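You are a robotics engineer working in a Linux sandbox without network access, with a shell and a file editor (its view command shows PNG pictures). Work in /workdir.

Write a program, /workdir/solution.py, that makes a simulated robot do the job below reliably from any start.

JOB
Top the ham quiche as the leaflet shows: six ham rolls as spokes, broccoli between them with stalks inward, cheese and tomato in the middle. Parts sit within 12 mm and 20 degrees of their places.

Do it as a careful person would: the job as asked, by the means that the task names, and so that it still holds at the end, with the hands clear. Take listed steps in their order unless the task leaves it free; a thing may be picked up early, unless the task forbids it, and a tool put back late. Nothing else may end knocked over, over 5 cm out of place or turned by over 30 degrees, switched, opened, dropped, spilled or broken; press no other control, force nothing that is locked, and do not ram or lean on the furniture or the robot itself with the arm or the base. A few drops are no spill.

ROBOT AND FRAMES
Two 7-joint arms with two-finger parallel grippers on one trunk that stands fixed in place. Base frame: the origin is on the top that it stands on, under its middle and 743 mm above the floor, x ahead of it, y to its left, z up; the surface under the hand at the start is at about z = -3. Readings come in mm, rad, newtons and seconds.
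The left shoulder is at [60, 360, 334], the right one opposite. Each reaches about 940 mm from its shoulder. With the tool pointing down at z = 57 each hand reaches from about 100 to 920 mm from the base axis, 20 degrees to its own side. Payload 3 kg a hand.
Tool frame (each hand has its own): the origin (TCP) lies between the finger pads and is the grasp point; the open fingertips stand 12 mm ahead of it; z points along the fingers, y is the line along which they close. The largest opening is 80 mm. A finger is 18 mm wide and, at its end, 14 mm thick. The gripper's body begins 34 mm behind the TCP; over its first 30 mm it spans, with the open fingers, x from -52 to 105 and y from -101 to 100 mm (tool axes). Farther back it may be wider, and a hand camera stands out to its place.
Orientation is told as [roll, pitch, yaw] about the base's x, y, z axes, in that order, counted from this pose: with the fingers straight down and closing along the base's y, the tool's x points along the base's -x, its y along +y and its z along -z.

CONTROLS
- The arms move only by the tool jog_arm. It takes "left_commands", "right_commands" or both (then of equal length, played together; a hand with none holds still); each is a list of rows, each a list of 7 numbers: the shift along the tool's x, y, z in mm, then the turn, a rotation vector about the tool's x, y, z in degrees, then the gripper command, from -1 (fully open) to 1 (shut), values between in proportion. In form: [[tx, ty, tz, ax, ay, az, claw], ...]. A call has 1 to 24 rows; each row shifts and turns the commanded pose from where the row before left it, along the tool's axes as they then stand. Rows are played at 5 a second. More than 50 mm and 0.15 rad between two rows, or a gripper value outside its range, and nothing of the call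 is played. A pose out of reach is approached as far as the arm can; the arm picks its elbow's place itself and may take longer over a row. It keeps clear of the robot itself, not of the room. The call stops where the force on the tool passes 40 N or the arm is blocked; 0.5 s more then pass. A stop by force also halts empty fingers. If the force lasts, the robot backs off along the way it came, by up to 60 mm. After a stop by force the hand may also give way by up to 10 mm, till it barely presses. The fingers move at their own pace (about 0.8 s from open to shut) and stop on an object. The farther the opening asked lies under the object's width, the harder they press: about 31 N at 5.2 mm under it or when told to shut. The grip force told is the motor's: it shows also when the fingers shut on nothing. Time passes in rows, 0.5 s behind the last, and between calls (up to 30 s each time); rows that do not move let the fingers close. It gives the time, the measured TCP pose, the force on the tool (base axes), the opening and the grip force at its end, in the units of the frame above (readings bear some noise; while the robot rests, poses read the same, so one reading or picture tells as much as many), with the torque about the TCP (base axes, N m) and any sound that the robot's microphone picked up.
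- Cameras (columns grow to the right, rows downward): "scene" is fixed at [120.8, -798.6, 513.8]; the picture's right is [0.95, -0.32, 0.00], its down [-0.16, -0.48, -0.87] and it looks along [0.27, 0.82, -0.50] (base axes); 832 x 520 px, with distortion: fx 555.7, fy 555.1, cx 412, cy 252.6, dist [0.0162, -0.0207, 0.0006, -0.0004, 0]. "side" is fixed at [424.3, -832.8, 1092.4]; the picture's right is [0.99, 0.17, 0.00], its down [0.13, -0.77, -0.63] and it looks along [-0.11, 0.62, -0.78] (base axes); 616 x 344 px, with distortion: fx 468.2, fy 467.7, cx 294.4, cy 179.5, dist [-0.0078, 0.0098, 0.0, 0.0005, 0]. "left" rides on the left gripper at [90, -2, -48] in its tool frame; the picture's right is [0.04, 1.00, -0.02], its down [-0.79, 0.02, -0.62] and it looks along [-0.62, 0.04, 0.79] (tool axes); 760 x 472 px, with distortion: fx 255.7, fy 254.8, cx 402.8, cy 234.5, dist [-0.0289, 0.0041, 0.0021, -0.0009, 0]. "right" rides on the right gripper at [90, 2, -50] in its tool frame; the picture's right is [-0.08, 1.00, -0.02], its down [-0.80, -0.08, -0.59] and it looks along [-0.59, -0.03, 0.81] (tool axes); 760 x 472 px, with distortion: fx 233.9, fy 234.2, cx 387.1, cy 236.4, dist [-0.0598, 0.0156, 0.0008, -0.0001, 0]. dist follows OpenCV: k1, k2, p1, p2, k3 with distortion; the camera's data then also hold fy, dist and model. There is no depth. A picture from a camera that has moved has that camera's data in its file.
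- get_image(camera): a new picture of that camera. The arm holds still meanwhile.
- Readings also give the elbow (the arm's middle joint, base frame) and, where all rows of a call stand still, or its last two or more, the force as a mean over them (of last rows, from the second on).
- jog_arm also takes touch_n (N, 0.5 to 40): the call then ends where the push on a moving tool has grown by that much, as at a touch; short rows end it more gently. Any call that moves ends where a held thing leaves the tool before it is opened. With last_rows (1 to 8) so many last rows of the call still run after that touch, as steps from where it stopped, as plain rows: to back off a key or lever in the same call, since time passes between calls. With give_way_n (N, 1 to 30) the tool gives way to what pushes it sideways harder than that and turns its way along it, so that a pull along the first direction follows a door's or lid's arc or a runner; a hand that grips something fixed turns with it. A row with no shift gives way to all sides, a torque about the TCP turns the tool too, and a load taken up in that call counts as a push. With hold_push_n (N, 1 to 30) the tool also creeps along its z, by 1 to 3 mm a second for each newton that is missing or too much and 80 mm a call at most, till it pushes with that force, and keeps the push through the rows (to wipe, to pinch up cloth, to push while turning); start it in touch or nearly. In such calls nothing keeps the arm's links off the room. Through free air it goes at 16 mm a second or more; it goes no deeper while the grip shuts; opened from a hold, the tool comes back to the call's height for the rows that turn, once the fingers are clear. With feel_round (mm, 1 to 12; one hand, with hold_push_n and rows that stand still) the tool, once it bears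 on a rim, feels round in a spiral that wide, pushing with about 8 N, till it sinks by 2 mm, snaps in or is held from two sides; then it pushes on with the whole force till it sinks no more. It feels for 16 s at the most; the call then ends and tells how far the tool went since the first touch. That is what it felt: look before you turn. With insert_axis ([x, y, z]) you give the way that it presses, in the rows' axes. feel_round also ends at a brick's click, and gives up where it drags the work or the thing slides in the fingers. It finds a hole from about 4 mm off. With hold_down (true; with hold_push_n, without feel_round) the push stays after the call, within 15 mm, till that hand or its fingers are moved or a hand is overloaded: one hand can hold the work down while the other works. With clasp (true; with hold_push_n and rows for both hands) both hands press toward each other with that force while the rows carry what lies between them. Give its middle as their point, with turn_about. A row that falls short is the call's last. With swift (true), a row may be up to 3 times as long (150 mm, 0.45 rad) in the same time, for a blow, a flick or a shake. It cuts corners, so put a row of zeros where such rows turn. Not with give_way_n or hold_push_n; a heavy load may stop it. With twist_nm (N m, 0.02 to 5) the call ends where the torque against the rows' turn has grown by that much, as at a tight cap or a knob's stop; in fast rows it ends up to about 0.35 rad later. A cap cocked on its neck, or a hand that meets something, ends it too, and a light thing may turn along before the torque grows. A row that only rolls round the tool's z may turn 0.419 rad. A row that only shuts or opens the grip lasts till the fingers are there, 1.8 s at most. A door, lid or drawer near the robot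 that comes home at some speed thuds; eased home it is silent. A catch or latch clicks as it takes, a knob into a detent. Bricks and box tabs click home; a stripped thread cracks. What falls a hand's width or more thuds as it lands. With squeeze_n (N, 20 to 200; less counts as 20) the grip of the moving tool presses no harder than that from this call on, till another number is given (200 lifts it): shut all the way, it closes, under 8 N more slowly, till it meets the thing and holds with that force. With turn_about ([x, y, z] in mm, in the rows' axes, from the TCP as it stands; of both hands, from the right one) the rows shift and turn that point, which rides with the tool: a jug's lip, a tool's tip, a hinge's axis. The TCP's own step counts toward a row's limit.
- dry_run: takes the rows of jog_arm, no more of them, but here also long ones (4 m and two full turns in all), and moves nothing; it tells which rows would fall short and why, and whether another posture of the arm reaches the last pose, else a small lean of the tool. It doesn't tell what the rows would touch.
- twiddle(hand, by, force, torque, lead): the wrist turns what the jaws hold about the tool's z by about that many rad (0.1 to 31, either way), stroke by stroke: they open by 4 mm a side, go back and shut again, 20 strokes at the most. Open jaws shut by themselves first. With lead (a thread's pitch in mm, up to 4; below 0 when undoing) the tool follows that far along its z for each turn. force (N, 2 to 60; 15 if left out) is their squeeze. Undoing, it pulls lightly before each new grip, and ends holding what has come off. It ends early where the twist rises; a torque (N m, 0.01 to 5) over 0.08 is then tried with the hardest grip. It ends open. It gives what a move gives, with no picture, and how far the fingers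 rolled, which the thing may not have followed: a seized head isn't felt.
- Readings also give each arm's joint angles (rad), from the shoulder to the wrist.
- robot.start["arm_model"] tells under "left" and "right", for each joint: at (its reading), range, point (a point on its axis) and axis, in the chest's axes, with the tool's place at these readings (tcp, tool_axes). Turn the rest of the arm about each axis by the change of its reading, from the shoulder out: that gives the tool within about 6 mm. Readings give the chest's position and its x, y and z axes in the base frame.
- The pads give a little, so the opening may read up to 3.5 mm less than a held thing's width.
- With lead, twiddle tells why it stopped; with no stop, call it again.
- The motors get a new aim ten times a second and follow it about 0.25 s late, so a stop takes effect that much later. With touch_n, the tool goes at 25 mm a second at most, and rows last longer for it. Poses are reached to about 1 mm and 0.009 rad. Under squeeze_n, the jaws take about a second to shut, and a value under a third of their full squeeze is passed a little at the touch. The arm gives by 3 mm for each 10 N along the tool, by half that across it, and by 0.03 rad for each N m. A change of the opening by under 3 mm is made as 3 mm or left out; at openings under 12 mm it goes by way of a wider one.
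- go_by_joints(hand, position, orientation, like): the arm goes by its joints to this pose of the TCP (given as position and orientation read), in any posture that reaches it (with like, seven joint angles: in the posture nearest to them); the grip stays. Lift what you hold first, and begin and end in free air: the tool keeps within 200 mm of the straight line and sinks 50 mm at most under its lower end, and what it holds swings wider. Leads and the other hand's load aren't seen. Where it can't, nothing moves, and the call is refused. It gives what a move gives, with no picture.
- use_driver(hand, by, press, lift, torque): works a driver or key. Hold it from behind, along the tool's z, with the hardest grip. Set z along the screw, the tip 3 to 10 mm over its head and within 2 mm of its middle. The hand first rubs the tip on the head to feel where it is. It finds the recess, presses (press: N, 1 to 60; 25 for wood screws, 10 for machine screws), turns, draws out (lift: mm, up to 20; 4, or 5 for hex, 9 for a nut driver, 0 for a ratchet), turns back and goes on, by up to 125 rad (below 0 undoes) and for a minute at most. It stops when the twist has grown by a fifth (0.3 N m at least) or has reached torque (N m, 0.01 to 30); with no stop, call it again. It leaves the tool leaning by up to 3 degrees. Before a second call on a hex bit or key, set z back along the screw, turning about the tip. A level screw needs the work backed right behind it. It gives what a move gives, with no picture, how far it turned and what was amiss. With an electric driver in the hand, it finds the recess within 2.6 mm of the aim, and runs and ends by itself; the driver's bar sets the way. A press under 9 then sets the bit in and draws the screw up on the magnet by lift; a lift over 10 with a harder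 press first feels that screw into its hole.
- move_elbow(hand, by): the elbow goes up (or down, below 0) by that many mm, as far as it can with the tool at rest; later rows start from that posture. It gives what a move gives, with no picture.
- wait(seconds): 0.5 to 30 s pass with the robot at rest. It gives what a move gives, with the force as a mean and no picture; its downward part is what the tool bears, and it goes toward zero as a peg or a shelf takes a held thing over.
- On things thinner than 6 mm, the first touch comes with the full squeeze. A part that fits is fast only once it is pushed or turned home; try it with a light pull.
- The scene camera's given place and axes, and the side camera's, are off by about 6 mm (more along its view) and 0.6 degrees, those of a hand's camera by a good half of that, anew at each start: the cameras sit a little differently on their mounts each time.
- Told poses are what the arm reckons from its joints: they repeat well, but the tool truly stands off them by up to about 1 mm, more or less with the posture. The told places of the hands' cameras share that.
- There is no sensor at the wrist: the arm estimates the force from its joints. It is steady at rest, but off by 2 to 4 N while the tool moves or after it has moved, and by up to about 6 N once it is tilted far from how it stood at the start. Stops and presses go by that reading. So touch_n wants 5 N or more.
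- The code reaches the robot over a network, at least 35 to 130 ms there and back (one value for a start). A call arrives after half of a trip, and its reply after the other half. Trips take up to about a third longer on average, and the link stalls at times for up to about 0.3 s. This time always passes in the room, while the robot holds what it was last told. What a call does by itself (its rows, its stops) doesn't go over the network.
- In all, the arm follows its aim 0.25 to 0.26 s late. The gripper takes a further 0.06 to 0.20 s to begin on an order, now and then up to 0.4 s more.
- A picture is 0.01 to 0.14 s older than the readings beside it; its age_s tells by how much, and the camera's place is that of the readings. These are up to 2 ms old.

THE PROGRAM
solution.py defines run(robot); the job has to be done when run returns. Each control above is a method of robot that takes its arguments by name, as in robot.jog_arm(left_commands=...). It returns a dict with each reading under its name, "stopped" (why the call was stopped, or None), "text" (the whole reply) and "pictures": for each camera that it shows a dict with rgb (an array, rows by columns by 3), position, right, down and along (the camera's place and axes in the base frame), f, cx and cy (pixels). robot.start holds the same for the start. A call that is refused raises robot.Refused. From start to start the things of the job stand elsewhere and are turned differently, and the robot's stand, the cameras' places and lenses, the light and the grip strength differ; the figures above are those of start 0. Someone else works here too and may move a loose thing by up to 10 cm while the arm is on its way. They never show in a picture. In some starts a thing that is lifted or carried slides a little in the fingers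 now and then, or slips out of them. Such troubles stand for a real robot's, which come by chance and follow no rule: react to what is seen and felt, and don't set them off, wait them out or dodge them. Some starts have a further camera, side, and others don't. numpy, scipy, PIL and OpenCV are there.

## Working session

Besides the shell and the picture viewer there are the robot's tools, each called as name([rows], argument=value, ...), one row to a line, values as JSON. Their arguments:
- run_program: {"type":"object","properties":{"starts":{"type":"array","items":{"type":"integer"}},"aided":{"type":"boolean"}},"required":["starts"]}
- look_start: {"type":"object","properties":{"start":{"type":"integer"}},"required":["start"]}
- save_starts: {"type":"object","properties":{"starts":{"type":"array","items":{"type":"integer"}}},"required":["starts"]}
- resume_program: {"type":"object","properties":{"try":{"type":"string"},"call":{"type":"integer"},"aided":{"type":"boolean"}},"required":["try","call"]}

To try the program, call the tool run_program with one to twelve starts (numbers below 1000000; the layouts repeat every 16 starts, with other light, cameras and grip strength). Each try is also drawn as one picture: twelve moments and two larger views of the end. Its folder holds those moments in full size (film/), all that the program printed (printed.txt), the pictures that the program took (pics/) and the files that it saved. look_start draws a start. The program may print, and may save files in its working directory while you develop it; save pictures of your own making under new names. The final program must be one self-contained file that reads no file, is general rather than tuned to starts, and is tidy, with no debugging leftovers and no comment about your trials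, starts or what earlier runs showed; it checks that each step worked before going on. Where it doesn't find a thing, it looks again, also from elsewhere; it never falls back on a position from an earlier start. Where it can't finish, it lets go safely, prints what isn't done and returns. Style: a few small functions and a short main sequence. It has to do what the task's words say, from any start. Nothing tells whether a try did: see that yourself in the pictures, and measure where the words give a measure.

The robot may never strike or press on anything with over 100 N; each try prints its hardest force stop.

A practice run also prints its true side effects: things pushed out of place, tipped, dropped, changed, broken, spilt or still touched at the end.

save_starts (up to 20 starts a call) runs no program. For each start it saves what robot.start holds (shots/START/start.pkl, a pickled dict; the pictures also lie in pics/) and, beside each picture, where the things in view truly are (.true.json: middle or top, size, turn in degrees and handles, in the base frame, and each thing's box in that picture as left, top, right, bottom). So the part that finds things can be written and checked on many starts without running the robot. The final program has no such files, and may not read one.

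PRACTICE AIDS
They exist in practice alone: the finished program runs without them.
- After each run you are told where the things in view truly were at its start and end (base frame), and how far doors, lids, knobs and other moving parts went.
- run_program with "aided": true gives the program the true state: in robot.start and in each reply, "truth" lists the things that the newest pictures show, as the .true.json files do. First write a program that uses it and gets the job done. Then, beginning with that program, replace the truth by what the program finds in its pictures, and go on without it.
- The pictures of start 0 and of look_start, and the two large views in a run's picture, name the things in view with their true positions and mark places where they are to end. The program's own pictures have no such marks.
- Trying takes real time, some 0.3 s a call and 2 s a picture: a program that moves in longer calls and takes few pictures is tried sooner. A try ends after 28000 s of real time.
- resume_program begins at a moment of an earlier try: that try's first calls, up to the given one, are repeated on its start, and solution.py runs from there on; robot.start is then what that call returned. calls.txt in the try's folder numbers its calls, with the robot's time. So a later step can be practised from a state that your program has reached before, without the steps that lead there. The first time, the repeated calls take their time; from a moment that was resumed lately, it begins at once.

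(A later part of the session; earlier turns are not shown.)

```bash
cd /workdir && cp core.py core_048.py; cat core.py devtail.py > solution.py; wc -l core.py; df -h . | tail -1; du -sh runs
```

```text
999 core.py
/dev/vda        252G   12G   70G  15% /
9.6G	runs
```

run_program(starts=[220,221,222,223,225,227,228,229,231,232,234,235], aided=false)

```text
start 220: the program ran to its end; ended at 1011 s after 585 calls; force stops 0; side effects: none; picture: runs/048_start220/film.png
truly, at the start (base frame, mm): ham quiche middle [321.0, -125.0, 23.0], turned 7.0 degrees; broccoli floret middle [160.0, 242.0, 8.0], turned 110.0 degrees; broccoli floret middle [286.0, 191.0, 12.0], turned 56.0 degrees; broccoli floret middle [275.0, 117.0, 12.0], turned 59.0 degrees; broccoli floret middle [357.0, 240.0, 12.0], turned -134.0 degrees; broccoli floret middle [352.0, 163.0, 12.0], turned 103.0 degrees; broccoli floret middle [332.0, 118.0, 12.0], turned 178.0 degrees; ham roll middle [291.0, -322.0, 17.0], turned 17.0 degrees; ham roll middle [287.0, -363.0, 17.0], turned 12.0 degrees; ham roll middle [272.0, -414.0, 17.0], turned -17.0 degrees; ham roll middle [361.0, -300.0, 17.0], turned -23.0 degrees; ham roll middle [367.0, -370.0, 17.0], turned 173.0 degrees; ham roll middle [407.0, -406.0, 17.0], turned 12.0 degrees; goat cheese round middle [355.0, -527.0, 16.0], turned 126.0 degrees; cherry tomato half middle [223.0, -420.0, 8.0], turned 51.0 degrees; quiche leaflet middle [571.0, -50.0, 132.0], turned -83.0 degrees
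truly, at the end (base frame, mm): ham quiche middle [321.0, -125.0, 23.0], turned 7.0 degrees; broccoli floret middle [380.0, -124.0, 34.0], turned 7.0 degrees; broccoli floret middle [353.0, -70.0, 34.0], turned 60.0 degrees; broccoli floret middle [290.0, -70.0, 34.0], turned 119.0 degrees; broccoli floret middle [291.0, -178.0, 34.0], turned -120.0 degrees; broccoli floret middle [258.0, -125.0, 34.0], turned -179.0 degrees; broccoli floret middle [353.0, -179.0, 34.0], turned -60.0 degrees; ham roll middle [320.0, -68.0, 33.0], turned 90.0 degrees; ham roll middle [273.0, -153.0, 33.0], turned 30.0 degrees; ham roll middle [368.0, -98.0, 33.0], turned 30.0 degrees; ham roll middle [275.0, -98.0, 33.0], turned 150.0 degrees; ham roll middle [322.0, -181.0, 33.0], turned -91.0 degrees; ham roll middle [370.0, -154.0, 33.0], turned 150.0 degrees; goat cheese round middle [322.0, -124.0, 32.0], turned 126.0 degrees; cherry tomato half middle [321.0, -126.0, 47.0], turned 111.0 degrees; small juice bottle middle [308.0, 581.0, 51.0], turned 96.0 degrees
The quiche is topped.

start 221: the program ran to its end; ended at 964 s after 543 calls; force stops 0; side effects: none; picture: runs/048_start221/film.png
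truly, at the start (base frame, mm): ham quiche middle [304.0, 5.0, 23.0], turned -102.0 degrees; broccoli floret middle [175.0, 406.0, 9.0], turned 64.0 degrees; broccoli floret middle [280.0, 334.0, 13.0], turned 133.0 degrees; broccoli floret middle [277.0, 252.0, 13.0], turned -11.0 degrees; broccoli floret middle [367.0, 332.0, 13.0], turned 172.0 degrees; broccoli floret middle [374.0, 275.0, 13.0], turned 37.0 degrees; broccoli floret middle [334.0, 235.0, 13.0], turned 33.0 degrees; ham roll middle [263.0, -174.0, 18.0], turned -164.0 degrees; ham roll middle [260.0, -223.0, 18.0], turned -5.0 degrees; ham roll middle [238.0, -290.0, 18.0], turned -27.0 degrees; ham roll middle [350.0, -175.0, 18.0], turned -168.0 degrees; ham roll middle [348.0, -226.0, 18.0], turned -6.0 degrees; ham roll middle [332.0, -297.0, 18.0], turned -44.0 degrees; goat cheese round middle [359.0, -418.0, 12.0], turned 143.0 degrees; cherry tomato half middle [216.0, -352.0, 18.0], turned -96.0 degrees; quiche leaflet middle [578.0, 6.0, 133.0], turned -89.0 degrees
truly, at the end (base frame, mm): ham quiche middle [304.0, 5.0, 23.0], turned -102.0 degrees; broccoli floret middle [333.0, -48.0, 35.0], turned -63.0 degrees; broccoli floret middle [335.0, 60.0, 35.0], turned 64.0 degrees; broccoli floret middle [273.0, -51.0, 35.0], turned -119.0 degrees; broccoli floret middle [368.0, 5.0, 35.0], turned 1.0 degrees; broccoli floret middle [241.0, 4.0, 35.0], turned 179.0 degrees; broccoli floret middle [271.0, 60.0, 35.0], turned 119.0 degrees; ham roll middle [257.0, -22.0, 34.0], turned -150.0 degrees; ham roll middle [305.0, 63.0, 34.0], turned 91.0 degrees; ham roll middle [353.0, 34.0, 34.0], turned 30.0 degrees; ham roll middle [303.0, -53.0, 34.0], turned -90.0 degrees; ham roll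 middle [354.0, -24.0, 34.0], turned 150.0 degrees; ham roll middle [257.0, 32.0, 34.0], turned -29.0 degrees; goat cheese round middle [305.0, 5.0, 32.0], turned 141.0 degrees; cherry tomato half middle [304.0, 4.0, 47.0], turned 24.0 degrees; small juice bottle middle [347.0, 702.0, 51.0], turned 92.0 degrees
broccoli floret: the broccoli floret is not where it was; looking again
The quiche is topped.

start 222: the program ran to its end; ended at 1020 s after 573 calls; force stops 0; side effects: none; picture: runs/048_start222/film.png
truly, at the start (base frame, mm): ham quiche middle [305.0, 48.0, 14.0], turned -84.0 degrees; broccoli floret middle [268.0, 347.0, 3.0], turned -127.0 degrees; broccoli floret middle [153.0, 504.0, -1.0], turned 47.0 degrees; broccoli floret middle [267.0, 271.0, 3.0], turned 157.0 degrees; broccoli floret middle [341.0, 370.0, 3.0], turned 121.0 degrees; broccoli floret middle [308.0, 303.0, 3.0], turned -71.0 degrees; broccoli floret middle [316.0, 240.0, 3.0], turned 161.0 degrees; ham roll middle [262.0, -127.0, 8.0], turned -180.0 degrees; ham roll middle [245.0, -179.0, 8.0], turned 101.0 degrees; ham roll middle [240.0, -239.0, 8.0], turned -176.0 degrees; ham roll middle [319.0, -103.0, 8.0], turned -33.0 degrees; ham roll middle [304.0, -172.0, 8.0], turned 160.0 degrees; ham roll middle [332.0, -251.0, 8.0], turned 152.0 degrees; goat cheese round middle [365.0, -375.0, -3.0], turned -19.0 degrees; cherry tomato half middle [154.0, -267.0, -1.0], turned -131.0 degrees; quiche leaflet middle [567.0, 6.0, 123.0], turned -88.0 degrees
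truly, at the end (base frame, mm): ham quiche middle [305.0, 48.0, 14.0], turned -84.0 degrees; broccoli floret middle [338.0, -6.0, 25.0], turned -63.0 degrees; broccoli floret middle [243.0, 49.0, 25.0], turned -180.0 degrees; broccoli floret middle [274.0, 104.0, 25.0], turned 120.0 degrees; broccoli floret middle [337.0, 103.0, 25.0], turned 60.0 degrees; broccoli floret middle [274.0, -5.0, 25.0], turned -119.0 degrees; broccoli floret middle [370.0, 48.0, 25.0], turned 0.0 degrees; ham roll middle [353.0, 76.0, 24.0], turned 29.0 degrees; ham roll middle [354.0, 21.0, 24.0], turned -31.0 degrees; ham roll middle [306.0, 106.0, 24.0], turned -90.0 degrees; ham roll middle [257.0, 21.0, 24.0], turned 30.0 degrees; ham roll middle [258.0, 77.0, 24.0], turned 150.0 degrees; ham roll middle [306.0, -8.0, 24.0], turned 90.0 degrees; goat cheese round middle [305.0, 50.0, 23.0], turned -19.0 degrees; cherry tomato half middle [306.0, 47.0, 38.0], turned -117.0 degrees; small juice bottle middle [336.0, 744.0, 42.0], turned 92.0 degrees
ham roll: the ham roll is not where it was; looking again
tomato half: the right arm fell short; looking again
The quiche is topped.

start 223: the program ran to its end; ended at 877 s after 477 calls; force stops 0; side effects: none; picture: runs/048_start223/film.png
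truly, at the start (base frame, mm): ham quiche middle [348.0, 104.0, 23.0], turned -70.0 degrees; broccoli floret middle [308.0, 480.0, 12.0], turned -137.0 degrees; broccoli floret middle [209.0, 566.0, 8.0], turned -92.0 degrees; broccoli floret middle [273.0, 403.0, 12.0], turned -63.0 degrees; broccoli floret middle [358.0, 505.0, 12.0], turned 115.0 degrees; broccoli floret middle [347.0, 450.0, 12.0], turned 40.0 degrees; broccoli floret middle [340.0, 378.0, 12.0], turned -122.0 degrees; ham roll middle [282.0, -71.0, 17.0], turned 49.0 degrees; ham roll middle [295.0, -132.0, 17.0], turned 169.0 degrees; ham roll middle [286.0, -187.0, 17.0], turned 107.0 degrees; ham roll middle [371.0, -83.0, 17.0], turned -130.0 degrees; ham roll middle [386.0, -125.0, 17.0], turned -128.0 degrees; ham roll middle [354.0, -183.0, 17.0], turned 169.0 degrees; goat cheese round middle [393.0, -269.0, 16.0], turned 133.0 degrees; cherry tomato half middle [181.0, -93.0, 8.0], turned -57.0 degrees; quiche leaflet middle [586.0, 141.0, 132.0], turned -85.0 degrees
truly, at the end (base frame, mm): ham quiche middle [348.0, 104.0, 23.0], turned -70.0 degrees; broccoli floret middle [317.0, 160.0, 34.0], turned 122.0 degrees; broccoli floret middle [286.0, 104.0, 34.0], turned -179.0 degrees; broccoli floret middle [413.0, 103.0, 34.0], turned 0.0 degrees; broccoli floret middle [384.0, 160.0, 34.0], turned 66.0 degrees; broccoli floret middle [317.0, 49.0, 34.0], turned -120.0 degrees; broccoli floret middle [381.0, 50.0, 34.0], turned -59.0 degrees; ham roll middle [397.0, 76.0, 33.0], turned 150.0 degrees; ham roll middle [347.0, 158.0, 33.0], turned 90.0 degrees; ham roll middle [349.0, 51.0, 33.0], turned 90.0 degrees; ham roll middle [396.0, 131.0, 33.0], turned -150.0 degrees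; ham roll middle [298.0, 75.0, 33.0], turned -150.0 degrees; ham roll middle [301.0, 131.0, 33.0], turned -30.0 degrees; goat cheese round middle [349.0, 101.0, 32.0], turned 163.0 degrees; cherry tomato half middle [348.0, 103.0, 47.0], turned 32.0 degrees; small salt pot middle [209.0, 821.0, 25.0], turned 91.0 degrees
truly, parts that move: window handle turns from 0 (shut) to 90 (open) degrees: 0 at the start, 0 to 0 on the way, 0 at the end
The quiche is topped.

start 225: the program ran to its end; ended at 891 s after 519 calls; force stops 0; side effects: none; picture: runs/048_start225/film.png
truly, at the start (base frame, mm): ham quiche middle [367.0, 87.0, 16.0], turned -104.0 degrees; broccoli floret middle [408.0, 410.0, 5.0], turned 77.0 degrees; broccoli floret middle [342.0, 388.0, 5.0], turned -164.0 degrees; broccoli floret middle [358.0, 323.0, 5.0], turned -69.0 degrees; broccoli floret middle [464.0, 376.0, 5.0], turned 136.0 degrees; broccoli floret middle [423.0, 344.0, 5.0], turned -89.0 degrees; broccoli floret middle [432.0, 278.0, 5.0], turned 46.0 degrees; ham roll middle [218.0, -96.0, 10.0], turned 103.0 degrees; ham roll middle [210.0, -156.0, 10.0], turned -3.0 degrees; ham roll middle [203.0, -224.0, 10.0], turned 121.0 degrees; ham roll middle [320.0, -131.0, 10.0], turned -63.0 degrees; ham roll middle [290.0, -165.0, 10.0], turned 121.0 degrees; ham roll middle [274.0, -245.0, 10.0], turned -133.0 degrees; goat cheese round middle [247.0, -302.0, 9.0], turned 82.0 degrees; cherry tomato half middle [166.0, -210.0, 11.0], turned 115.0 degrees; quiche leaflet middle [620.0, 104.0, 125.0], turned -102.0 degrees
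truly, at the end (base frame, mm): ham quiche middle [367.0, 87.0, 16.0], turned -104.0 degrees; broccoli floret middle [336.0, 143.0, 27.0], turned 121.0 degrees; broccoli floret middle [431.0, 87.0, 27.0], turned 0.0 degrees; broccoli floret middle [336.0, 32.0, 27.0], turned -121.0 degrees; broccoli floret middle [400.0, 142.0, 27.0], turned 63.0 degrees; broccoli floret middle [399.0, 32.0, 27.0], turned -61.0 degrees; broccoli floret middle [303.0, 87.0, 27.0], turned -176.0 degrees; ham roll middle [416.0, 59.0, 26.0], turned 150.0 degrees; ham roll middle [368.0, 31.0, 26.0], turned 90.0 degrees; ham roll middle [415.0, 114.0, 26.0], turned 30.0 degrees; ham roll middle [319.0, 59.0, 26.0], turned -150.0 degrees; ham roll middle [320.0, 115.0, 26.0], turned 150.0 degrees; ham roll middle [367.0, 144.0, 26.0], turned -90.0 degrees; goat cheese round middle [367.0, 89.0, 25.0], turned 112.0 degrees; cherry tomato half middle [368.0, 86.0, 40.0], turned 174.0 degrees
truly, parts that move: window handle turns from 0 (shut) to 90 (open) degrees: 0 at the start, 0 to 0 on the way, 0 at the end
The quiche is topped.

start 227: the program ran to its end; ended at 743 s after 398 calls; force stops 0; side effects: none; picture: runs/048_start227/film.png
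truly, at the start (base frame, mm): ham quiche middle [361.0, -116.0, 14.0], turned -79.0 degrees; broccoli floret middle [190.0, 167.0, 3.0], turned -73.0 degrees; broccoli floret middle [233.0, 123.0, 3.0], turned 95.0 degrees; broccoli floret middle [247.0, 73.0, 3.0], turned 3.0 degrees; broccoli floret middle [249.0, 195.0, 3.0], turned -176.0 degrees; broccoli floret middle [278.0, 159.0, 3.0], turned -42.0 degrees; broccoli floret middle [329.0, 114.0, 3.0], turned -15.0 degrees; ham roll middle [319.0, -362.0, 8.0], turned -159.0 degrees; ham roll middle [343.0, -398.0, 8.0], turned 34.0 degrees; ham roll middle [341.0, -454.0, 8.0], turned 24.0 degrees; ham roll middle [429.0, -308.0, 8.0], turned -13.0 degrees; ham roll middle [438.0, -367.0, 8.0], turned 21.0 degrees; ham roll middle [451.0, -427.0, 8.0], turned -71.0 degrees; goat cheese round middle [498.0, -428.0, 7.0], turned -56.0 degrees; cherry tomato half middle [232.0, -375.0, -2.0], turned -164.0 degrees; quiche leaflet middle [604.0, -74.0, 123.0], turned -76.0 degrees
truly, at the end (base frame, mm): ham quiche middle [361.0, -116.0, 14.0], turned -79.0 degrees; broccoli floret middle [306.0, -114.0, 25.0], turned -179.0 degrees; broccoli floret middle [393.0, -61.0, 25.0], turned 59.0 degrees; broccoli floret middle [330.0, -60.0, 25.0], turned 119.0 degrees; broccoli floret middle [425.0, -116.0, 25.0], turned 0.0 degrees; broccoli floret middle [330.0, -170.0, 25.0], turned -121.0 degrees; broccoli floret middle [393.0, -169.0, 25.0], turned -60.0 degrees; ham roll middle [362.0, -172.0, 24.0], turned -90.0 degrees; ham roll middle [361.0, -60.0, 24.0], turned 90.0 degrees; ham roll middle [315.0, -87.0, 24.0], turned 150.0 degrees; ham roll middle [409.0, -87.0, 24.0], turned 30.0 degrees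; ham roll middle [410.0, -143.0, 24.0], turned 150.0 degrees; ham roll middle [314.0, -143.0, 24.0], turned -150.0 degrees; goat cheese round middle [362.0, -116.0, 23.0], turned 4.0 degrees; cherry tomato half middle [363.0, -114.0, 37.0], turned -105.0 degrees; small juice bottle middle [244.0, 547.0, 42.0], turned 104.0 degrees
The quiche is topped.

start 228: the program ran to its end; ended at 1118 s after 652 calls; force stops 0; side effects: none; picture: runs/048_start228/film.png
truly, at the start (base frame, mm): ham quiche middle [321.0, -20.0, 18.0], turned -103.0 degrees; broccoli floret middle [287.0, 344.0, 7.0], turned 105.0 degrees; broccoli floret middle [190.0, 360.0, 3.0], turned -58.0 degrees; broccoli floret middle [277.0, 240.0, 7.0], turned 138.0 degrees; broccoli floret middle [381.0, 483.0, 3.0], turned -64.0 degrees; broccoli floret middle [352.0, 305.0, 7.0], turned -28.0 degrees; broccoli floret middle [330.0, 246.0, 7.0], turned 135.0 degrees; ham roll middle [291.0, -187.0, 13.0], turned 157.0 degrees; ham roll middle [298.0, -242.0, 13.0], turned 3.0 degrees; ham roll middle [284.0, -297.0, 13.0], turned -162.0 degrees; ham roll middle [369.0, -183.0, 13.0], turned -53.0 degrees; ham roll middle [388.0, -231.0, 13.0], turned 16.0 degrees; ham roll middle [380.0, -298.0, 13.0], turned -123.0 degrees; goat cheese round middle [311.0, -432.0, 6.0], turned -46.0 degrees; cherry tomato half middle [230.0, -306.0, 8.0], turned 146.0 degrees; quiche leaflet middle [599.0, 87.0, 127.0], turned -87.0 degrees
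truly, at the end (base frame, mm): ham quiche middle [321.0, -19.0, 18.0], turned -103.0 degrees; broccoli floret middle [291.0, 36.0, 29.0], turned 121.0 degrees; broccoli floret middle [257.0, -19.0, 29.0], turned -180.0 degrees; broccoli floret middle [385.0, -18.0, 29.0], turned 0.0 degrees; broccoli floret middle [351.0, -73.0, 29.0], turned -60.0 degrees; broccoli floret middle [291.0, -73.0, 29.0], turned -119.0 degrees; broccoli floret middle [354.0, 36.0, 29.0], turned 60.0 degrees; ham roll middle [370.0, 9.0, 29.0], turned 29.0 degrees; ham roll middle [270.0, 9.0, 29.0], turned 150.0 degrees; ham roll middle [274.0, -47.0, 29.0], turned -150.0 degrees; ham roll middle [320.0, -76.0, 29.0], turned -90.0 degrees; ham roll middle [320.0, 35.0, 29.0], turned 90.0 degrees; ham roll middle [369.0, -47.0, 29.0], turned -30.0 degrees; goat cheese round middle [318.0, -22.0, 27.0], turned 133.0 degrees; cherry tomato half middle [319.0, -20.0, 42.0], turned 149.0 degrees; small juice bottle middle [333.0, 690.0, 46.0], turned 96.0 degrees
tomato half: stopped in row 7 (right hand): the held thing left the tool; looking again
The quiche is topped.

start 229: the program ran to its end; ended at 1170 s after 735 calls; force stops 0; side effects: none; picture: runs/048_start229/film.png
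truly, at the start (base frame, mm): ham quiche middle [272.0, 147.0, 19.0], turned -123.0 degrees; broccoli floret middle [313.0, 499.0, 8.0], turned -68.0 degrees; broccoli floret middle [265.0, 434.0, 8.0], turned 45.0 degrees; broccoli floret middle [270.0, 385.0, 8.0], turned 16.0 degrees; broccoli floret middle [388.0, 480.0, 8.0], turned 106.0 degrees; broccoli floret middle [376.0, 400.0, 8.0], turned 88.0 degrees; broccoli floret middle [336.0, 363.0, 8.0], turned -172.0 degrees; ham roll middle [127.0, -57.0, 13.0], turned -25.0 degrees; ham roll middle [120.0, -104.0, 13.0], turned -15.0 degrees; ham roll middle [90.0, -153.0, 13.0], turned -10.0 degrees; ham roll middle [211.0, -51.0, 13.0], turned 157.0 degrees; ham roll middle [209.0, -106.0, 13.0], turned 10.0 degrees; ham roll middle [184.0, -168.0, 13.0], turned 50.0 degrees; goat cheese round middle [10.0, -243.0, 8.0], turned -159.0 degrees; cherry tomato half middle [58.0, -72.0, 10.0], turned -63.0 degrees; quiche leaflet middle [498.0, 68.0, 128.0], turned -104.0 degrees
truly, at the end (base frame, mm): ham quiche middle [272.0, 147.0, 19.0], turned -123.0 degrees; broccoli floret middle [241.0, 94.0, 30.0], turned -119.0 degrees; broccoli floret middle [336.0, 147.0, 30.0], turned 4.0 degrees; broccoli floret middle [305.0, 200.0, 30.0], turned 59.0 degrees; broccoli floret middle [239.0, 198.0, 30.0], turned 119.0 degrees; broccoli floret middle [305.0, 91.0, 30.0], turned -61.0 degrees; broccoli floret middle [211.0, 146.0, 30.0], turned -178.0 degrees; ham roll middle [223.0, 119.0, 29.0], turned -150.0 degrees; ham roll middle [322.0, 118.0, 29.0], turned 150.0 degrees; ham roll middle [274.0, 90.0, 29.0], turned 90.0 degrees; ham roll middle [321.0, 176.0, 29.0], turned 30.0 degrees; ham roll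 middle [272.0, 202.0, 29.0], turned 90.0 degrees; ham roll middle [227.0, 174.0, 29.0], turned 150.0 degrees; goat cheese round middle [271.0, 145.0, 28.0], turned -161.0 degrees; cherry tomato half middle [273.0, 147.0, 43.0], turned 2.0 degrees; window handle middle [565.0, -439.0, 482.0], turned to 0.0 degrees (shut 0.0, open 90.0)
truly, parts that move: window handle turns from 0 (shut) to 90 (open) degrees: 0 at the start, 0 to 0 on the way, 0 at the end
The quiche is topped.

start 231: the program ran to its end; ended at 580 s after 366 calls; force stops 0; side effects: none; picture: runs/048_start231/film.png
truly, at the start (base frame, mm): ham quiche middle [247.0, -143.0, 18.0], turned -67.0 degrees; broccoli floret middle [64.0, 212.0, 3.0], turned -93.0 degrees; broccoli floret middle [129.0, 158.0, 7.0], turned -152.0 degrees; broccoli floret middle [187.0, 85.0, 7.0], turned 83.0 degrees; broccoli floret middle [223.0, 206.0, 7.0], turned 159.0 degrees; broccoli floret middle [207.0, 171.0, 7.0], turned -176.0 degrees; broccoli floret middle [242.0, 126.0, 7.0], turned -64.0 degrees; ham roll middle [261.0, -323.0, 12.0], turned -128.0 degrees; ham roll middle [284.0, -373.0, 12.0], turned -116.0 degrees; ham roll middle [284.0, -437.0, 12.0], turned -171.0 degrees; ham roll middle [356.0, -309.0, 12.0], turned -1.0 degrees; ham roll middle [340.0, -360.0, 12.0], turned 123.0 degrees; ham roll middle [353.0, -418.0, 12.0], turned 179.0 degrees; goat cheese round middle [263.0, -537.0, 11.0], turned 137.0 degrees; cherry tomato half middle [211.0, -456.0, 2.0], turned 116.0 degrees; quiche leaflet middle [529.0, -161.0, 127.0], turned -86.0 degrees
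truly, at the end (base frame, mm): ham quiche middle [247.0, -143.0, 18.0], turned -67.0 degrees; broccoli floret middle [230.0, 110.0, 7.0], turned -149.0 degrees; broccoli floret middle [215.0, -87.0, 29.0], turned 120.0 degrees; broccoli floret middle [278.0, -91.0, 29.0], turned 60.0 degrees; broccoli floret middle [185.0, -140.0, 29.0], turned 179.0 degrees; broccoli floret middle [311.0, -143.0, 29.0], turned -1.0 degrees; broccoli floret middle [216.0, -200.0, 29.0], turned -119.0 degrees; ham roll middle [261.0, -323.0, 12.0], turned -128.0 degrees; ham roll middle [284.0, -373.0, 12.0], turned -116.0 degrees; ham roll middle [284.0, -437.0, 12.0], turned -171.0 degrees; ham roll middle [356.0, -309.0, 12.0], turned -1.0 degrees; ham roll middle [340.0, -360.0, 12.0], turned 123.0 degrees; ham roll middle [353.0, -418.0, 12.0], turned 179.0 degrees; goat cheese round middle [249.0, -146.0, 27.0], turned -73.0 degrees; cherry tomato half middle [211.0, -456.0, 2.0], turned 116.0 degrees; floret plate middle [236.0, 146.0, 7.0], turned -77.0 degrees
broccoli floret: the left arm fell short; looking again
broccoli floret: row 1 steps farther than a row can; nothing moved; looking again
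broccoli floret: row 1 steps farther than a row can; nothing moved; looking again
broccoli floret: row 1 steps farther than a row can; nothing moved; looking again
broccoli floret: row 1 steps farther than a row can; nothing moved; looking again
broccoli floret: row 1 steps farther than a row can; nothing moved; looking again
broccoli floret: row 1 steps farther than a row can; nothing moved; looking again
broccoli floret: row 1 steps farther than a row can; nothing moved; looking again
broccoli floret: row 1 steps farther than a row can; nothing moved; looking again
broccoli floret: row 1 steps farther than a row can; nothing moved; looking again
broccoli floret: row 1 steps farther than a row can; nothing moved; looking again
broccoli floret: row 1 steps farther than a row can; nothing moved; looking again
broccoli floret: row 1 steps farther than a row can; nothing moved; looking again
broccoli floret: row 1 steps farther than a row can; nothing moved; looking again
broccoli floret: row 1 steps farther than a row can; nothing moved; looking again
broccoli floret: row 1 steps farther than a row can; nothing moved; looking again
broccoli floret: row 1 steps farther than a row can; nothing moved; looking again
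Not done: row 1 steps farther than a row can; nothing moved

start 232: the program ran to its end; ended at 1292 s after 759 calls; force stops 0; side effects: none; picture: runs/048_start232/film.png
truly, at the start (base frame, mm): ham quiche middle [339.0, -103.0, 22.0], turned -82.0 degrees; broccoli floret middle [280.0, 240.0, 11.0], turned -65.0 degrees; broccoli floret middle [164.0, 246.0, 7.0], turned 66.0 degrees; broccoli floret middle [313.0, 62.0, 7.0], turned 135.0 degrees; broccoli floret middle [320.0, 270.0, 11.0], turned -44.0 degrees; broccoli floret middle [273.0, 195.0, 11.0], turned -153.0 degrees; broccoli floret middle [336.0, 125.0, 11.0], turned -100.0 degrees; ham roll middle [315.0, -306.0, 17.0], turned -145.0 degrees; ham roll middle [321.0, -388.0, 17.0], turned 90.0 degrees; ham roll middle [371.0, -415.0, 17.0], turned -153.0 degrees; ham roll middle [394.0, -275.0, 17.0], turned -105.0 degrees; ham roll middle [422.0, -334.0, 17.0], turned 11.0 degrees; ham roll middle [446.0, -388.0, 17.0], turned -31.0 degrees; goat cheese round middle [338.0, -515.0, 12.0], turned -57.0 degrees; cherry tomato half middle [240.0, -369.0, 7.0], turned -59.0 degrees; quiche leaflet middle [607.0, -67.0, 131.0], turned -80.0 degrees
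truly, at the end (base frame, mm): ham quiche middle [340.0, -105.0, 22.0], turned -82.0 degrees; broccoli floret middle [308.0, -160.0, 33.0], turned -121.0 degrees; broccoli floret middle [373.0, -49.0, 33.0], turned 60.0 degrees; broccoli floret middle [308.0, -51.0, 33.0], turned 119.0 degrees; broccoli floret middle [277.0, -105.0, 33.0], turned 180.0 degrees; broccoli floret middle [403.0, -106.0, 33.0], turned 1.0 degrees; broccoli floret middle [371.0, -159.0, 33.0], turned -60.0 degrees; ham roll middle [340.0, -48.0, 33.0], turned -90.0 degrees; ham roll middle [339.0, -159.0, 33.0], turned 90.0 degrees; ham roll middle [388.0, -76.0, 33.0], turned -150.0 degrees; ham roll middle [289.0, -134.0, 33.0], turned -150.0 degrees; ham roll middle [388.0, -133.0, 33.0], turned 150.0 degrees; ham roll middle [293.0, -78.0, 33.0], turned 149.0 degrees; goat cheese round middle [340.0, -104.0, 31.0], turned 6.0 degrees; cherry tomato half middle [341.0, -104.0, 46.0], turned -89.0 degrees; small juice bottle middle [301.0, 596.0, 50.0], turned 99.0 degrees
broccoli floret: the fingers got no proper hold of the broccoli floret; looking again
ham roll: the fingers got no proper hold of the ham roll; looking again
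The quiche is topped.

start 234: the program ran to its end; ended at 1175 s after 633 calls; force stops 0; side effects: none; picture: runs/048_start234/film.png
truly, at the start (base frame, mm): ham quiche middle [320.0, -100.0, 20.0], turned -59.0 degrees; broccoli floret middle [217.0, 241.0, 9.0], turned 71.0 degrees; broccoli floret middle [202.0, 172.0, 9.0], turned -20.0 degrees; broccoli floret middle [218.0, 110.0, 9.0], turned -66.0 degrees; broccoli floret middle [301.0, 246.0, 9.0], turned 111.0 degrees; broccoli floret middle [279.0, 50.0, 5.0], turned -53.0 degrees; broccoli floret middle [314.0, 136.0, 9.0], turned 124.0 degrees; ham roll middle [309.0, -292.0, 14.0], turned 168.0 degrees; ham roll middle [321.0, -356.0, 14.0], turned 120.0 degrees; ham roll middle [325.0, -422.0, 14.0], turned 2.0 degrees; ham roll middle [413.0, -317.0, 14.0], turned 0.0 degrees; ham roll middle [408.0, -363.0, 14.0], turned -27.0 degrees; ham roll middle [402.0, -427.0, 14.0], turned 20.0 degrees; goat cheese round middle [407.0, -513.0, 13.0], turned 32.0 degrees; cherry tomato half middle [210.0, -394.0, 5.0], turned -79.0 degrees; quiche leaflet middle [577.0, -85.0, 129.0], turned -77.0 degrees
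truly, at the end (base frame, mm): ham quiche middle [320.0, -100.0, 20.0], turned -59.0 degrees; broccoli floret middle [290.0, -45.0, 31.0], turned 119.0 degrees; broccoli floret middle [289.0, -155.0, 31.0], turned -120.0 degrees; broccoli floret middle [353.0, -155.0, 31.0], turned -62.0 degrees; broccoli floret middle [258.0, -99.0, 31.0], turned 179.0 degrees; broccoli floret middle [384.0, -100.0, 31.0], turned 0.0 degrees; broccoli floret middle [351.0, -50.0, 31.0], turned 59.0 degrees; ham roll middle [370.0, -71.0, 30.0], turned -150.0 degrees; ham roll middle [321.0, -154.0, 30.0], turned 90.0 degrees; ham roll middle [320.0, -44.0, 30.0], turned 90.0 degrees; ham roll middle [272.0, -72.0, 30.0], turned 150.0 degrees; ham roll middle [273.0, -128.0, 30.0], turned 30.0 degrees; ham roll middle [371.0, -129.0, 30.0], turned 150.0 degrees; goat cheese round middle [321.0, -100.0, 29.0], turned 62.0 degrees; cherry tomato half middle [321.0, -99.0, 44.0], turned -49.0 degrees; small juice bottle middle [241.0, 579.0, 48.0], turned 101.0 degrees
broccoli floret: the broccoli floret is not where it was; looking again
The quiche is topped.

start 235: the program ran to its end; ended at 1012 s after 558 calls; force stops 0; side effects: none; picture: runs/048_start235/film.png
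truly, at the start (base frame, mm): ham quiche middle [331.0, 143.0, 21.0], turned 175.0 degrees; broccoli floret middle [281.0, 516.0, 10.0], turned -146.0 degrees; broccoli floret middle [298.0, 458.0, 10.0], turned -134.0 degrees; broccoli floret middle [303.0, 379.0, 10.0], turned -72.0 degrees; broccoli floret middle [379.0, 499.0, 10.0], turned 135.0 degrees; broccoli floret middle [341.0, 457.0, 10.0], turned -131.0 degrees; broccoli floret middle [377.0, 384.0, 10.0], turned 57.0 degrees; ham roll middle [305.0, -29.0, 15.0], turned -135.0 degrees; ham roll middle [276.0, -93.0, 15.0], turned -176.0 degrees; ham roll middle [275.0, -168.0, 15.0], turned 45.0 degrees; ham roll middle [368.0, -46.0, 15.0], turned -63.0 degrees; ham roll middle [347.0, -97.0, 15.0], turned 163.0 degrees; ham roll middle [375.0, -138.0, 15.0], turned 22.0 degrees; goat cheese round middle [373.0, -206.0, 14.0], turned -113.0 degrees; cherry tomato half middle [286.0, -214.0, 16.0], turned 60.0 degrees; quiche leaflet middle [588.0, 140.0, 130.0], turned -90.0 degrees
truly, at the end (base frame, mm): ham quiche middle [331.0, 143.0, 21.0], turned 175.0 degrees; broccoli floret middle [298.0, 86.0, 32.0], turned -120.0 degrees; broccoli floret middle [270.0, 142.0, 32.0], turned 176.0 degrees; broccoli floret middle [361.0, 91.0, 32.0], turned -57.0 degrees; broccoli floret middle [364.0, 198.0, 32.0], turned 58.0 degrees; broccoli floret middle [300.0, 198.0, 32.0], turned 120.0 degrees; broccoli floret middle [394.0, 141.0, 32.0], turned -2.0 degrees; ham roll middle [378.0, 170.0, 31.0], turned -151.0 degrees; ham roll middle [284.0, 170.0, 31.0], turned 150.0 degrees; ham roll middle [332.0, 200.0, 31.0], turned 90.0 degrees; ham roll middle [282.0, 116.0, 31.0], turned -150.0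 degrees; ham roll middle [331.0, 86.0, 31.0], turned 90.0 degrees; ham roll middle [380.0, 114.0, 31.0], turned 150.0 degrees; goat cheese round middle [331.0, 143.0, 30.0], turned -83.0 degrees; cherry tomato half middle [332.0, 141.0, 45.0], turned 120.0 degrees; small salt pot middle [224.0, 825.0, 23.0], turned 91.0 degrees
The quiche is topped.
```

```bash
cd /workdir && ls && cat sl.sh && grep -n short runs/048_start231/log.txt | head; wc -l core.py; cat devtail.py
```

```text
a.png
above.png
b.png
bias.py
body_k.py
c1.py
c2.py
c3.py
core.py
core_021.py
core_024.py
core_040.py
core_048.py
devtail.py
droptail.py
dry.txt
dv.py
e1.pkl
e1.py
e2.py
e3.py
e4.py
e5.py
e6.py
e7.py
e8.py
e_a.py
ed.py
fl.py
gr.py
ham.npy
ham2.py
ham3.py
ham4.py
hamset.py
insp.pkl
insp_r.pkl
layouts.pkl
lg.sh
lib0.py
lib1.py
lib2.py
log.txt
lv.py
m0.png
m1.png
m2.png
m3.png
mkresume.py
mont.py
off.py
pics
prep.py
q.py
q2.py
runs
see.py
shots
sl.sh
solution.py
start0
t1.py
t2.py
tt2.py
tt_head.py
v1.png
zz.py
#!/bin/bash
# sl.sh run from to [width]: compact log between robot times
awk -v a=$2 -v b=$3 '$1+0>=a && $1+0<=b' runs/$1/log.txt | grep -v -e straight -e '^ *[0-9]* laid' -e 'slid False' -e ' 0 goals' -e 'STROKE False' | sed -E 's/stopped in (row [0-9]+) \(.*\): the force on the tool.*/\1 touch/; s/\.0\b//g; s/, /,/g; s/ J \[.*//; s/TROUBLE in (pick|jog) the//; s/MOVE call //; s/err \[[^]]*\] //' | cut -c1-${4:-130}
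62:  540 plan left b[64.1,211.0,2.5]267(0.78) 1 targets risk 14 False 7 dry 0s hort: row 16, 17 (row 16: the arm would meet the other arm; short by
68:  579 TROUBLE in jog the left arm fell short ([275.0, 15.0, 157.0, -30.0, 0.0], [296.0, 21.0, 156.0, -30.0, 5.0], [-0.56, -0.68, 1.53, 2.58, 1.09, 1.0, -0.38], "left joints allow a turn about the tool's z of: [3.665, -2.443]")
999 core.py


# ======== development logging only ========
import pickle as _pk, time as _time, traceback as _tb
_log=open('log.txt','w'); _dry=open('dry.txt','w'); _SN={}; _D=[]; _S={'truth':None,'clock':0,'tag':''}
def P(*a): print('%5.0f'%_S['clock'],*a,file=_log,flush=True)
def print_(*a): P('PRINT',*a)
def _r(x,n=1): return np.round(np.array(x,float),n).tolist()
def _t(p): return '%s%s%.0f(%.2f)'%('B' if p.kind is BOARD else p.kind.name[0],str(_r(p.at)).replace(' ',''),p.yaw,p.score)
def _wrap(c,n,before=None,after=None):
    f=getattr(c,n)
    def g(*a,**k):
        if before: before(*a,**k)
        try: r=f(*a,**k)
        except Trouble as e:
            if not hasattr(e,'seen'): e.seen=1; P('TROUBLE in',n,str(e)[:70],(_r(a[1][-1],0),_r(a[0].pose,0),_r(a[0].read('joint angles'),2),a[0].reply['text'].split('elbow')[-1].split('\n')[1][:200]) if 'short' in str(e) else '')
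            raise
        if after: after(r,*a,**k)
        return r
    setattr(c,n,g)
class _Robot:
    def __init__(s,r): s.r=r; s.start=r.start; s.Refused=r.Refused; s.dry=0; s.n=0
    def __getattr__(s,n):
        def call(**k):
            r=getattr(s.r,n)(**k); s.n+=1; _S['clock']=r.get('clock',_S['clock']) or _S['clock']; _S['n']=s.n
            if n=='dry_run':
                s.dry+=1; _S['dry']=r['text']
                if 'every row is in reach' not in r['text']: print(s.n,len(list(k.values())[0]),_S.get('way'),r['text'][:400].replace('\n',' '),file=_dry,flush=True)
            if n=='get_image':
                _S['truth']=r.get('truth'); p=dict(r['pictures'][k['camera']]); p['rgb']=cv2.imencode('.jpg',p['rgb'],[cv2.IMWRITE_JPEG_QUALITY,97,cv2.IMWRITE_JPEG_SAMPLING_FACTOR,cv2.IMWRITE_JPEG_SAMPLING_FACTOR_444])[1]
                _D.append(dict(arm=k['camera'],tag=_S['tag'],pic=p,truth=_S['truth'],clock=_S['clock']))
            if n=='jog_arm' and 'sound' in r['text'].lower(): P('SOUND',[l for l in r['text'].split('\n') if 'sound' in l.lower()])
            return r
        return call
def _tag(t): return lambda *a,**k:_S.update(tag=t)
def _laid(r,sc,v):
    o=[]
    for p in sc.laid:
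        q=min(sc.places(p.kind),key=lambda q:apart(q.at,p.at)); e=turned(p.at-q.at,-q.yaw)
        o.append('%s%.0f:%.1f,%.1f,%.0f(%.2f)'%(p.kind.name[0],q.yaw,e[0],e[1],wrap(p.yaw-q.yaw,p.kind.period),p.score))
    P('laid',_r(sc.middle[:2]),*o)
_wrap(Cook,'survey_pictures',_tag('survey'),lambda *a:_S.update(tag='calib')); _wrap(Cook,'inspect',_tag('inspect')); _wrap(Cook,'put',_tag('put'))
_wrap(Cook,'pick',lambda c,m:(_S.update(tag='pick'),P('MOVE call',_S['n'],c.arm.name,_t(m.part),tuple(m.hold.grip)[:2],tuple(_r(m.hold[1:])),'room %.1f'%m.pick_room,'->',_r(m.place,0),'room %.1f'%m.place_room)),
      lambda r,c,m:P('  grip',c.arm.opening,c.arm.read('grip_width'),c.arm.read('grip_force')))
_wrap(Scene,'find_laid',None,_laid)
_wrap(Scene,'find_loose',None,lambda r,sc,v,side:P('loose',side,*[_t(p) for p in list(sc.dishes.values())+sc.loose if p.at[1]*side>0]))
_wrap(Arm,'lower',None,lambda r,a,pose,**k:P('  low',_r(pose),'err',_r(a.read('position')-pose[:3]),'F',_r(a.read('wrist_force')),'w',a.read('grip_width'),a.read('grip_force'),'J',_r(a.read('joint angles'))))
_wrap(Arm,'straighten',lambda a,p:_S.update(j=(_r(a.read('joint angles')),_S['clock'])),lambda r,a,p:P('  straight',*_S['j'],_r(a.read('joint angles')),a.reply['stopped'])); _wrap(Arm,'jog'); _wrap(Cook,'slide',lambda c,d,g:P('SLIDE call',_S['n'],_t(d),len(g),'goals',_r(g[:1])),lambda r,*a:P('slid',r))
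_wrap(Cook,'set_up',None,lambda r,c:P('set up call',_S['n'],'table %.1f'%c.scene.table,'tall',len(c.scene.tall),[_r(a.mount) for a in c.arms]))
def _snap(c,*a):
    sc=c.scene; f=lambda L:[(p.kind.name,p.at.tolist(),float(p.yaw),float(p.score)) for p in L]
    _SN[_S.get('n',0)]=dict(dishes=f(sc.dishes.values()),loose=f(sc.loose),laid=f(sc.laid),phase=float(sc.phase),stands={k.name:_r(v) for k,v in c.stands.items()},glimpsed=f(sc.glimpsed),arm=c.arm.name,opening=c.arm.opening)
_wrap(Cook,'step',_snap)
_wrap(Cook,'stroke',None,lambda r,c,a,t,s,e,**k:P('STROKE',r,a.name,_t(t),_r(s,0),_r(e[:2],0)))
_wrap(Scene,'take_levels',None,lambda r,sc,v:P('LEVELS',len(v),*[_t(p) for p in sc.astray()]))
_wrap(Arm,'reaches',lambda a,w:_S.update(way=(a.name,_r(w[min(8,len(w)-1)],0),_r(w[-1],0))))
_plan=Cook.plan
def plan(c,arm,part,targets,risk):
    d=arm.robot.dry; t=_time.process_time(); m=_plan(c,arm,part,targets,risk)
    if (not m and arm.robot.dry>d) or arm.robot.dry-d>4 or (m and risk>8): P('plan',arm.name,_t(part),len(targets),'targets risk',risk,bool(m),arm.robot.dry-d,'dry %.0fs'%(_time.process_time()-t),'' if m else _S['dry'][22:90])
    return m
Cook.plan=plan
_run=run; _init=Cook.__init__
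def _keep(c,r): _init(c,r); _S['cook']=c
Cook.__init__=_keep
def run(robot):
    t=_time.time()
    try: _run(_Robot(robot))
    except Exception: P(_tb.format_exc()); raise
    finally:
        c=_S['cook']; P('END real %.0fs cpu %.0fs'%(_time.time()-t,_time.process_time()))
        _pk.dump(dict(D=_D,mount={a.name:a.mount for a in c.arms},table=c.scene.table,tall=c.scene.tall,snaps=_SN),open('dev.pkl','wb'))
```

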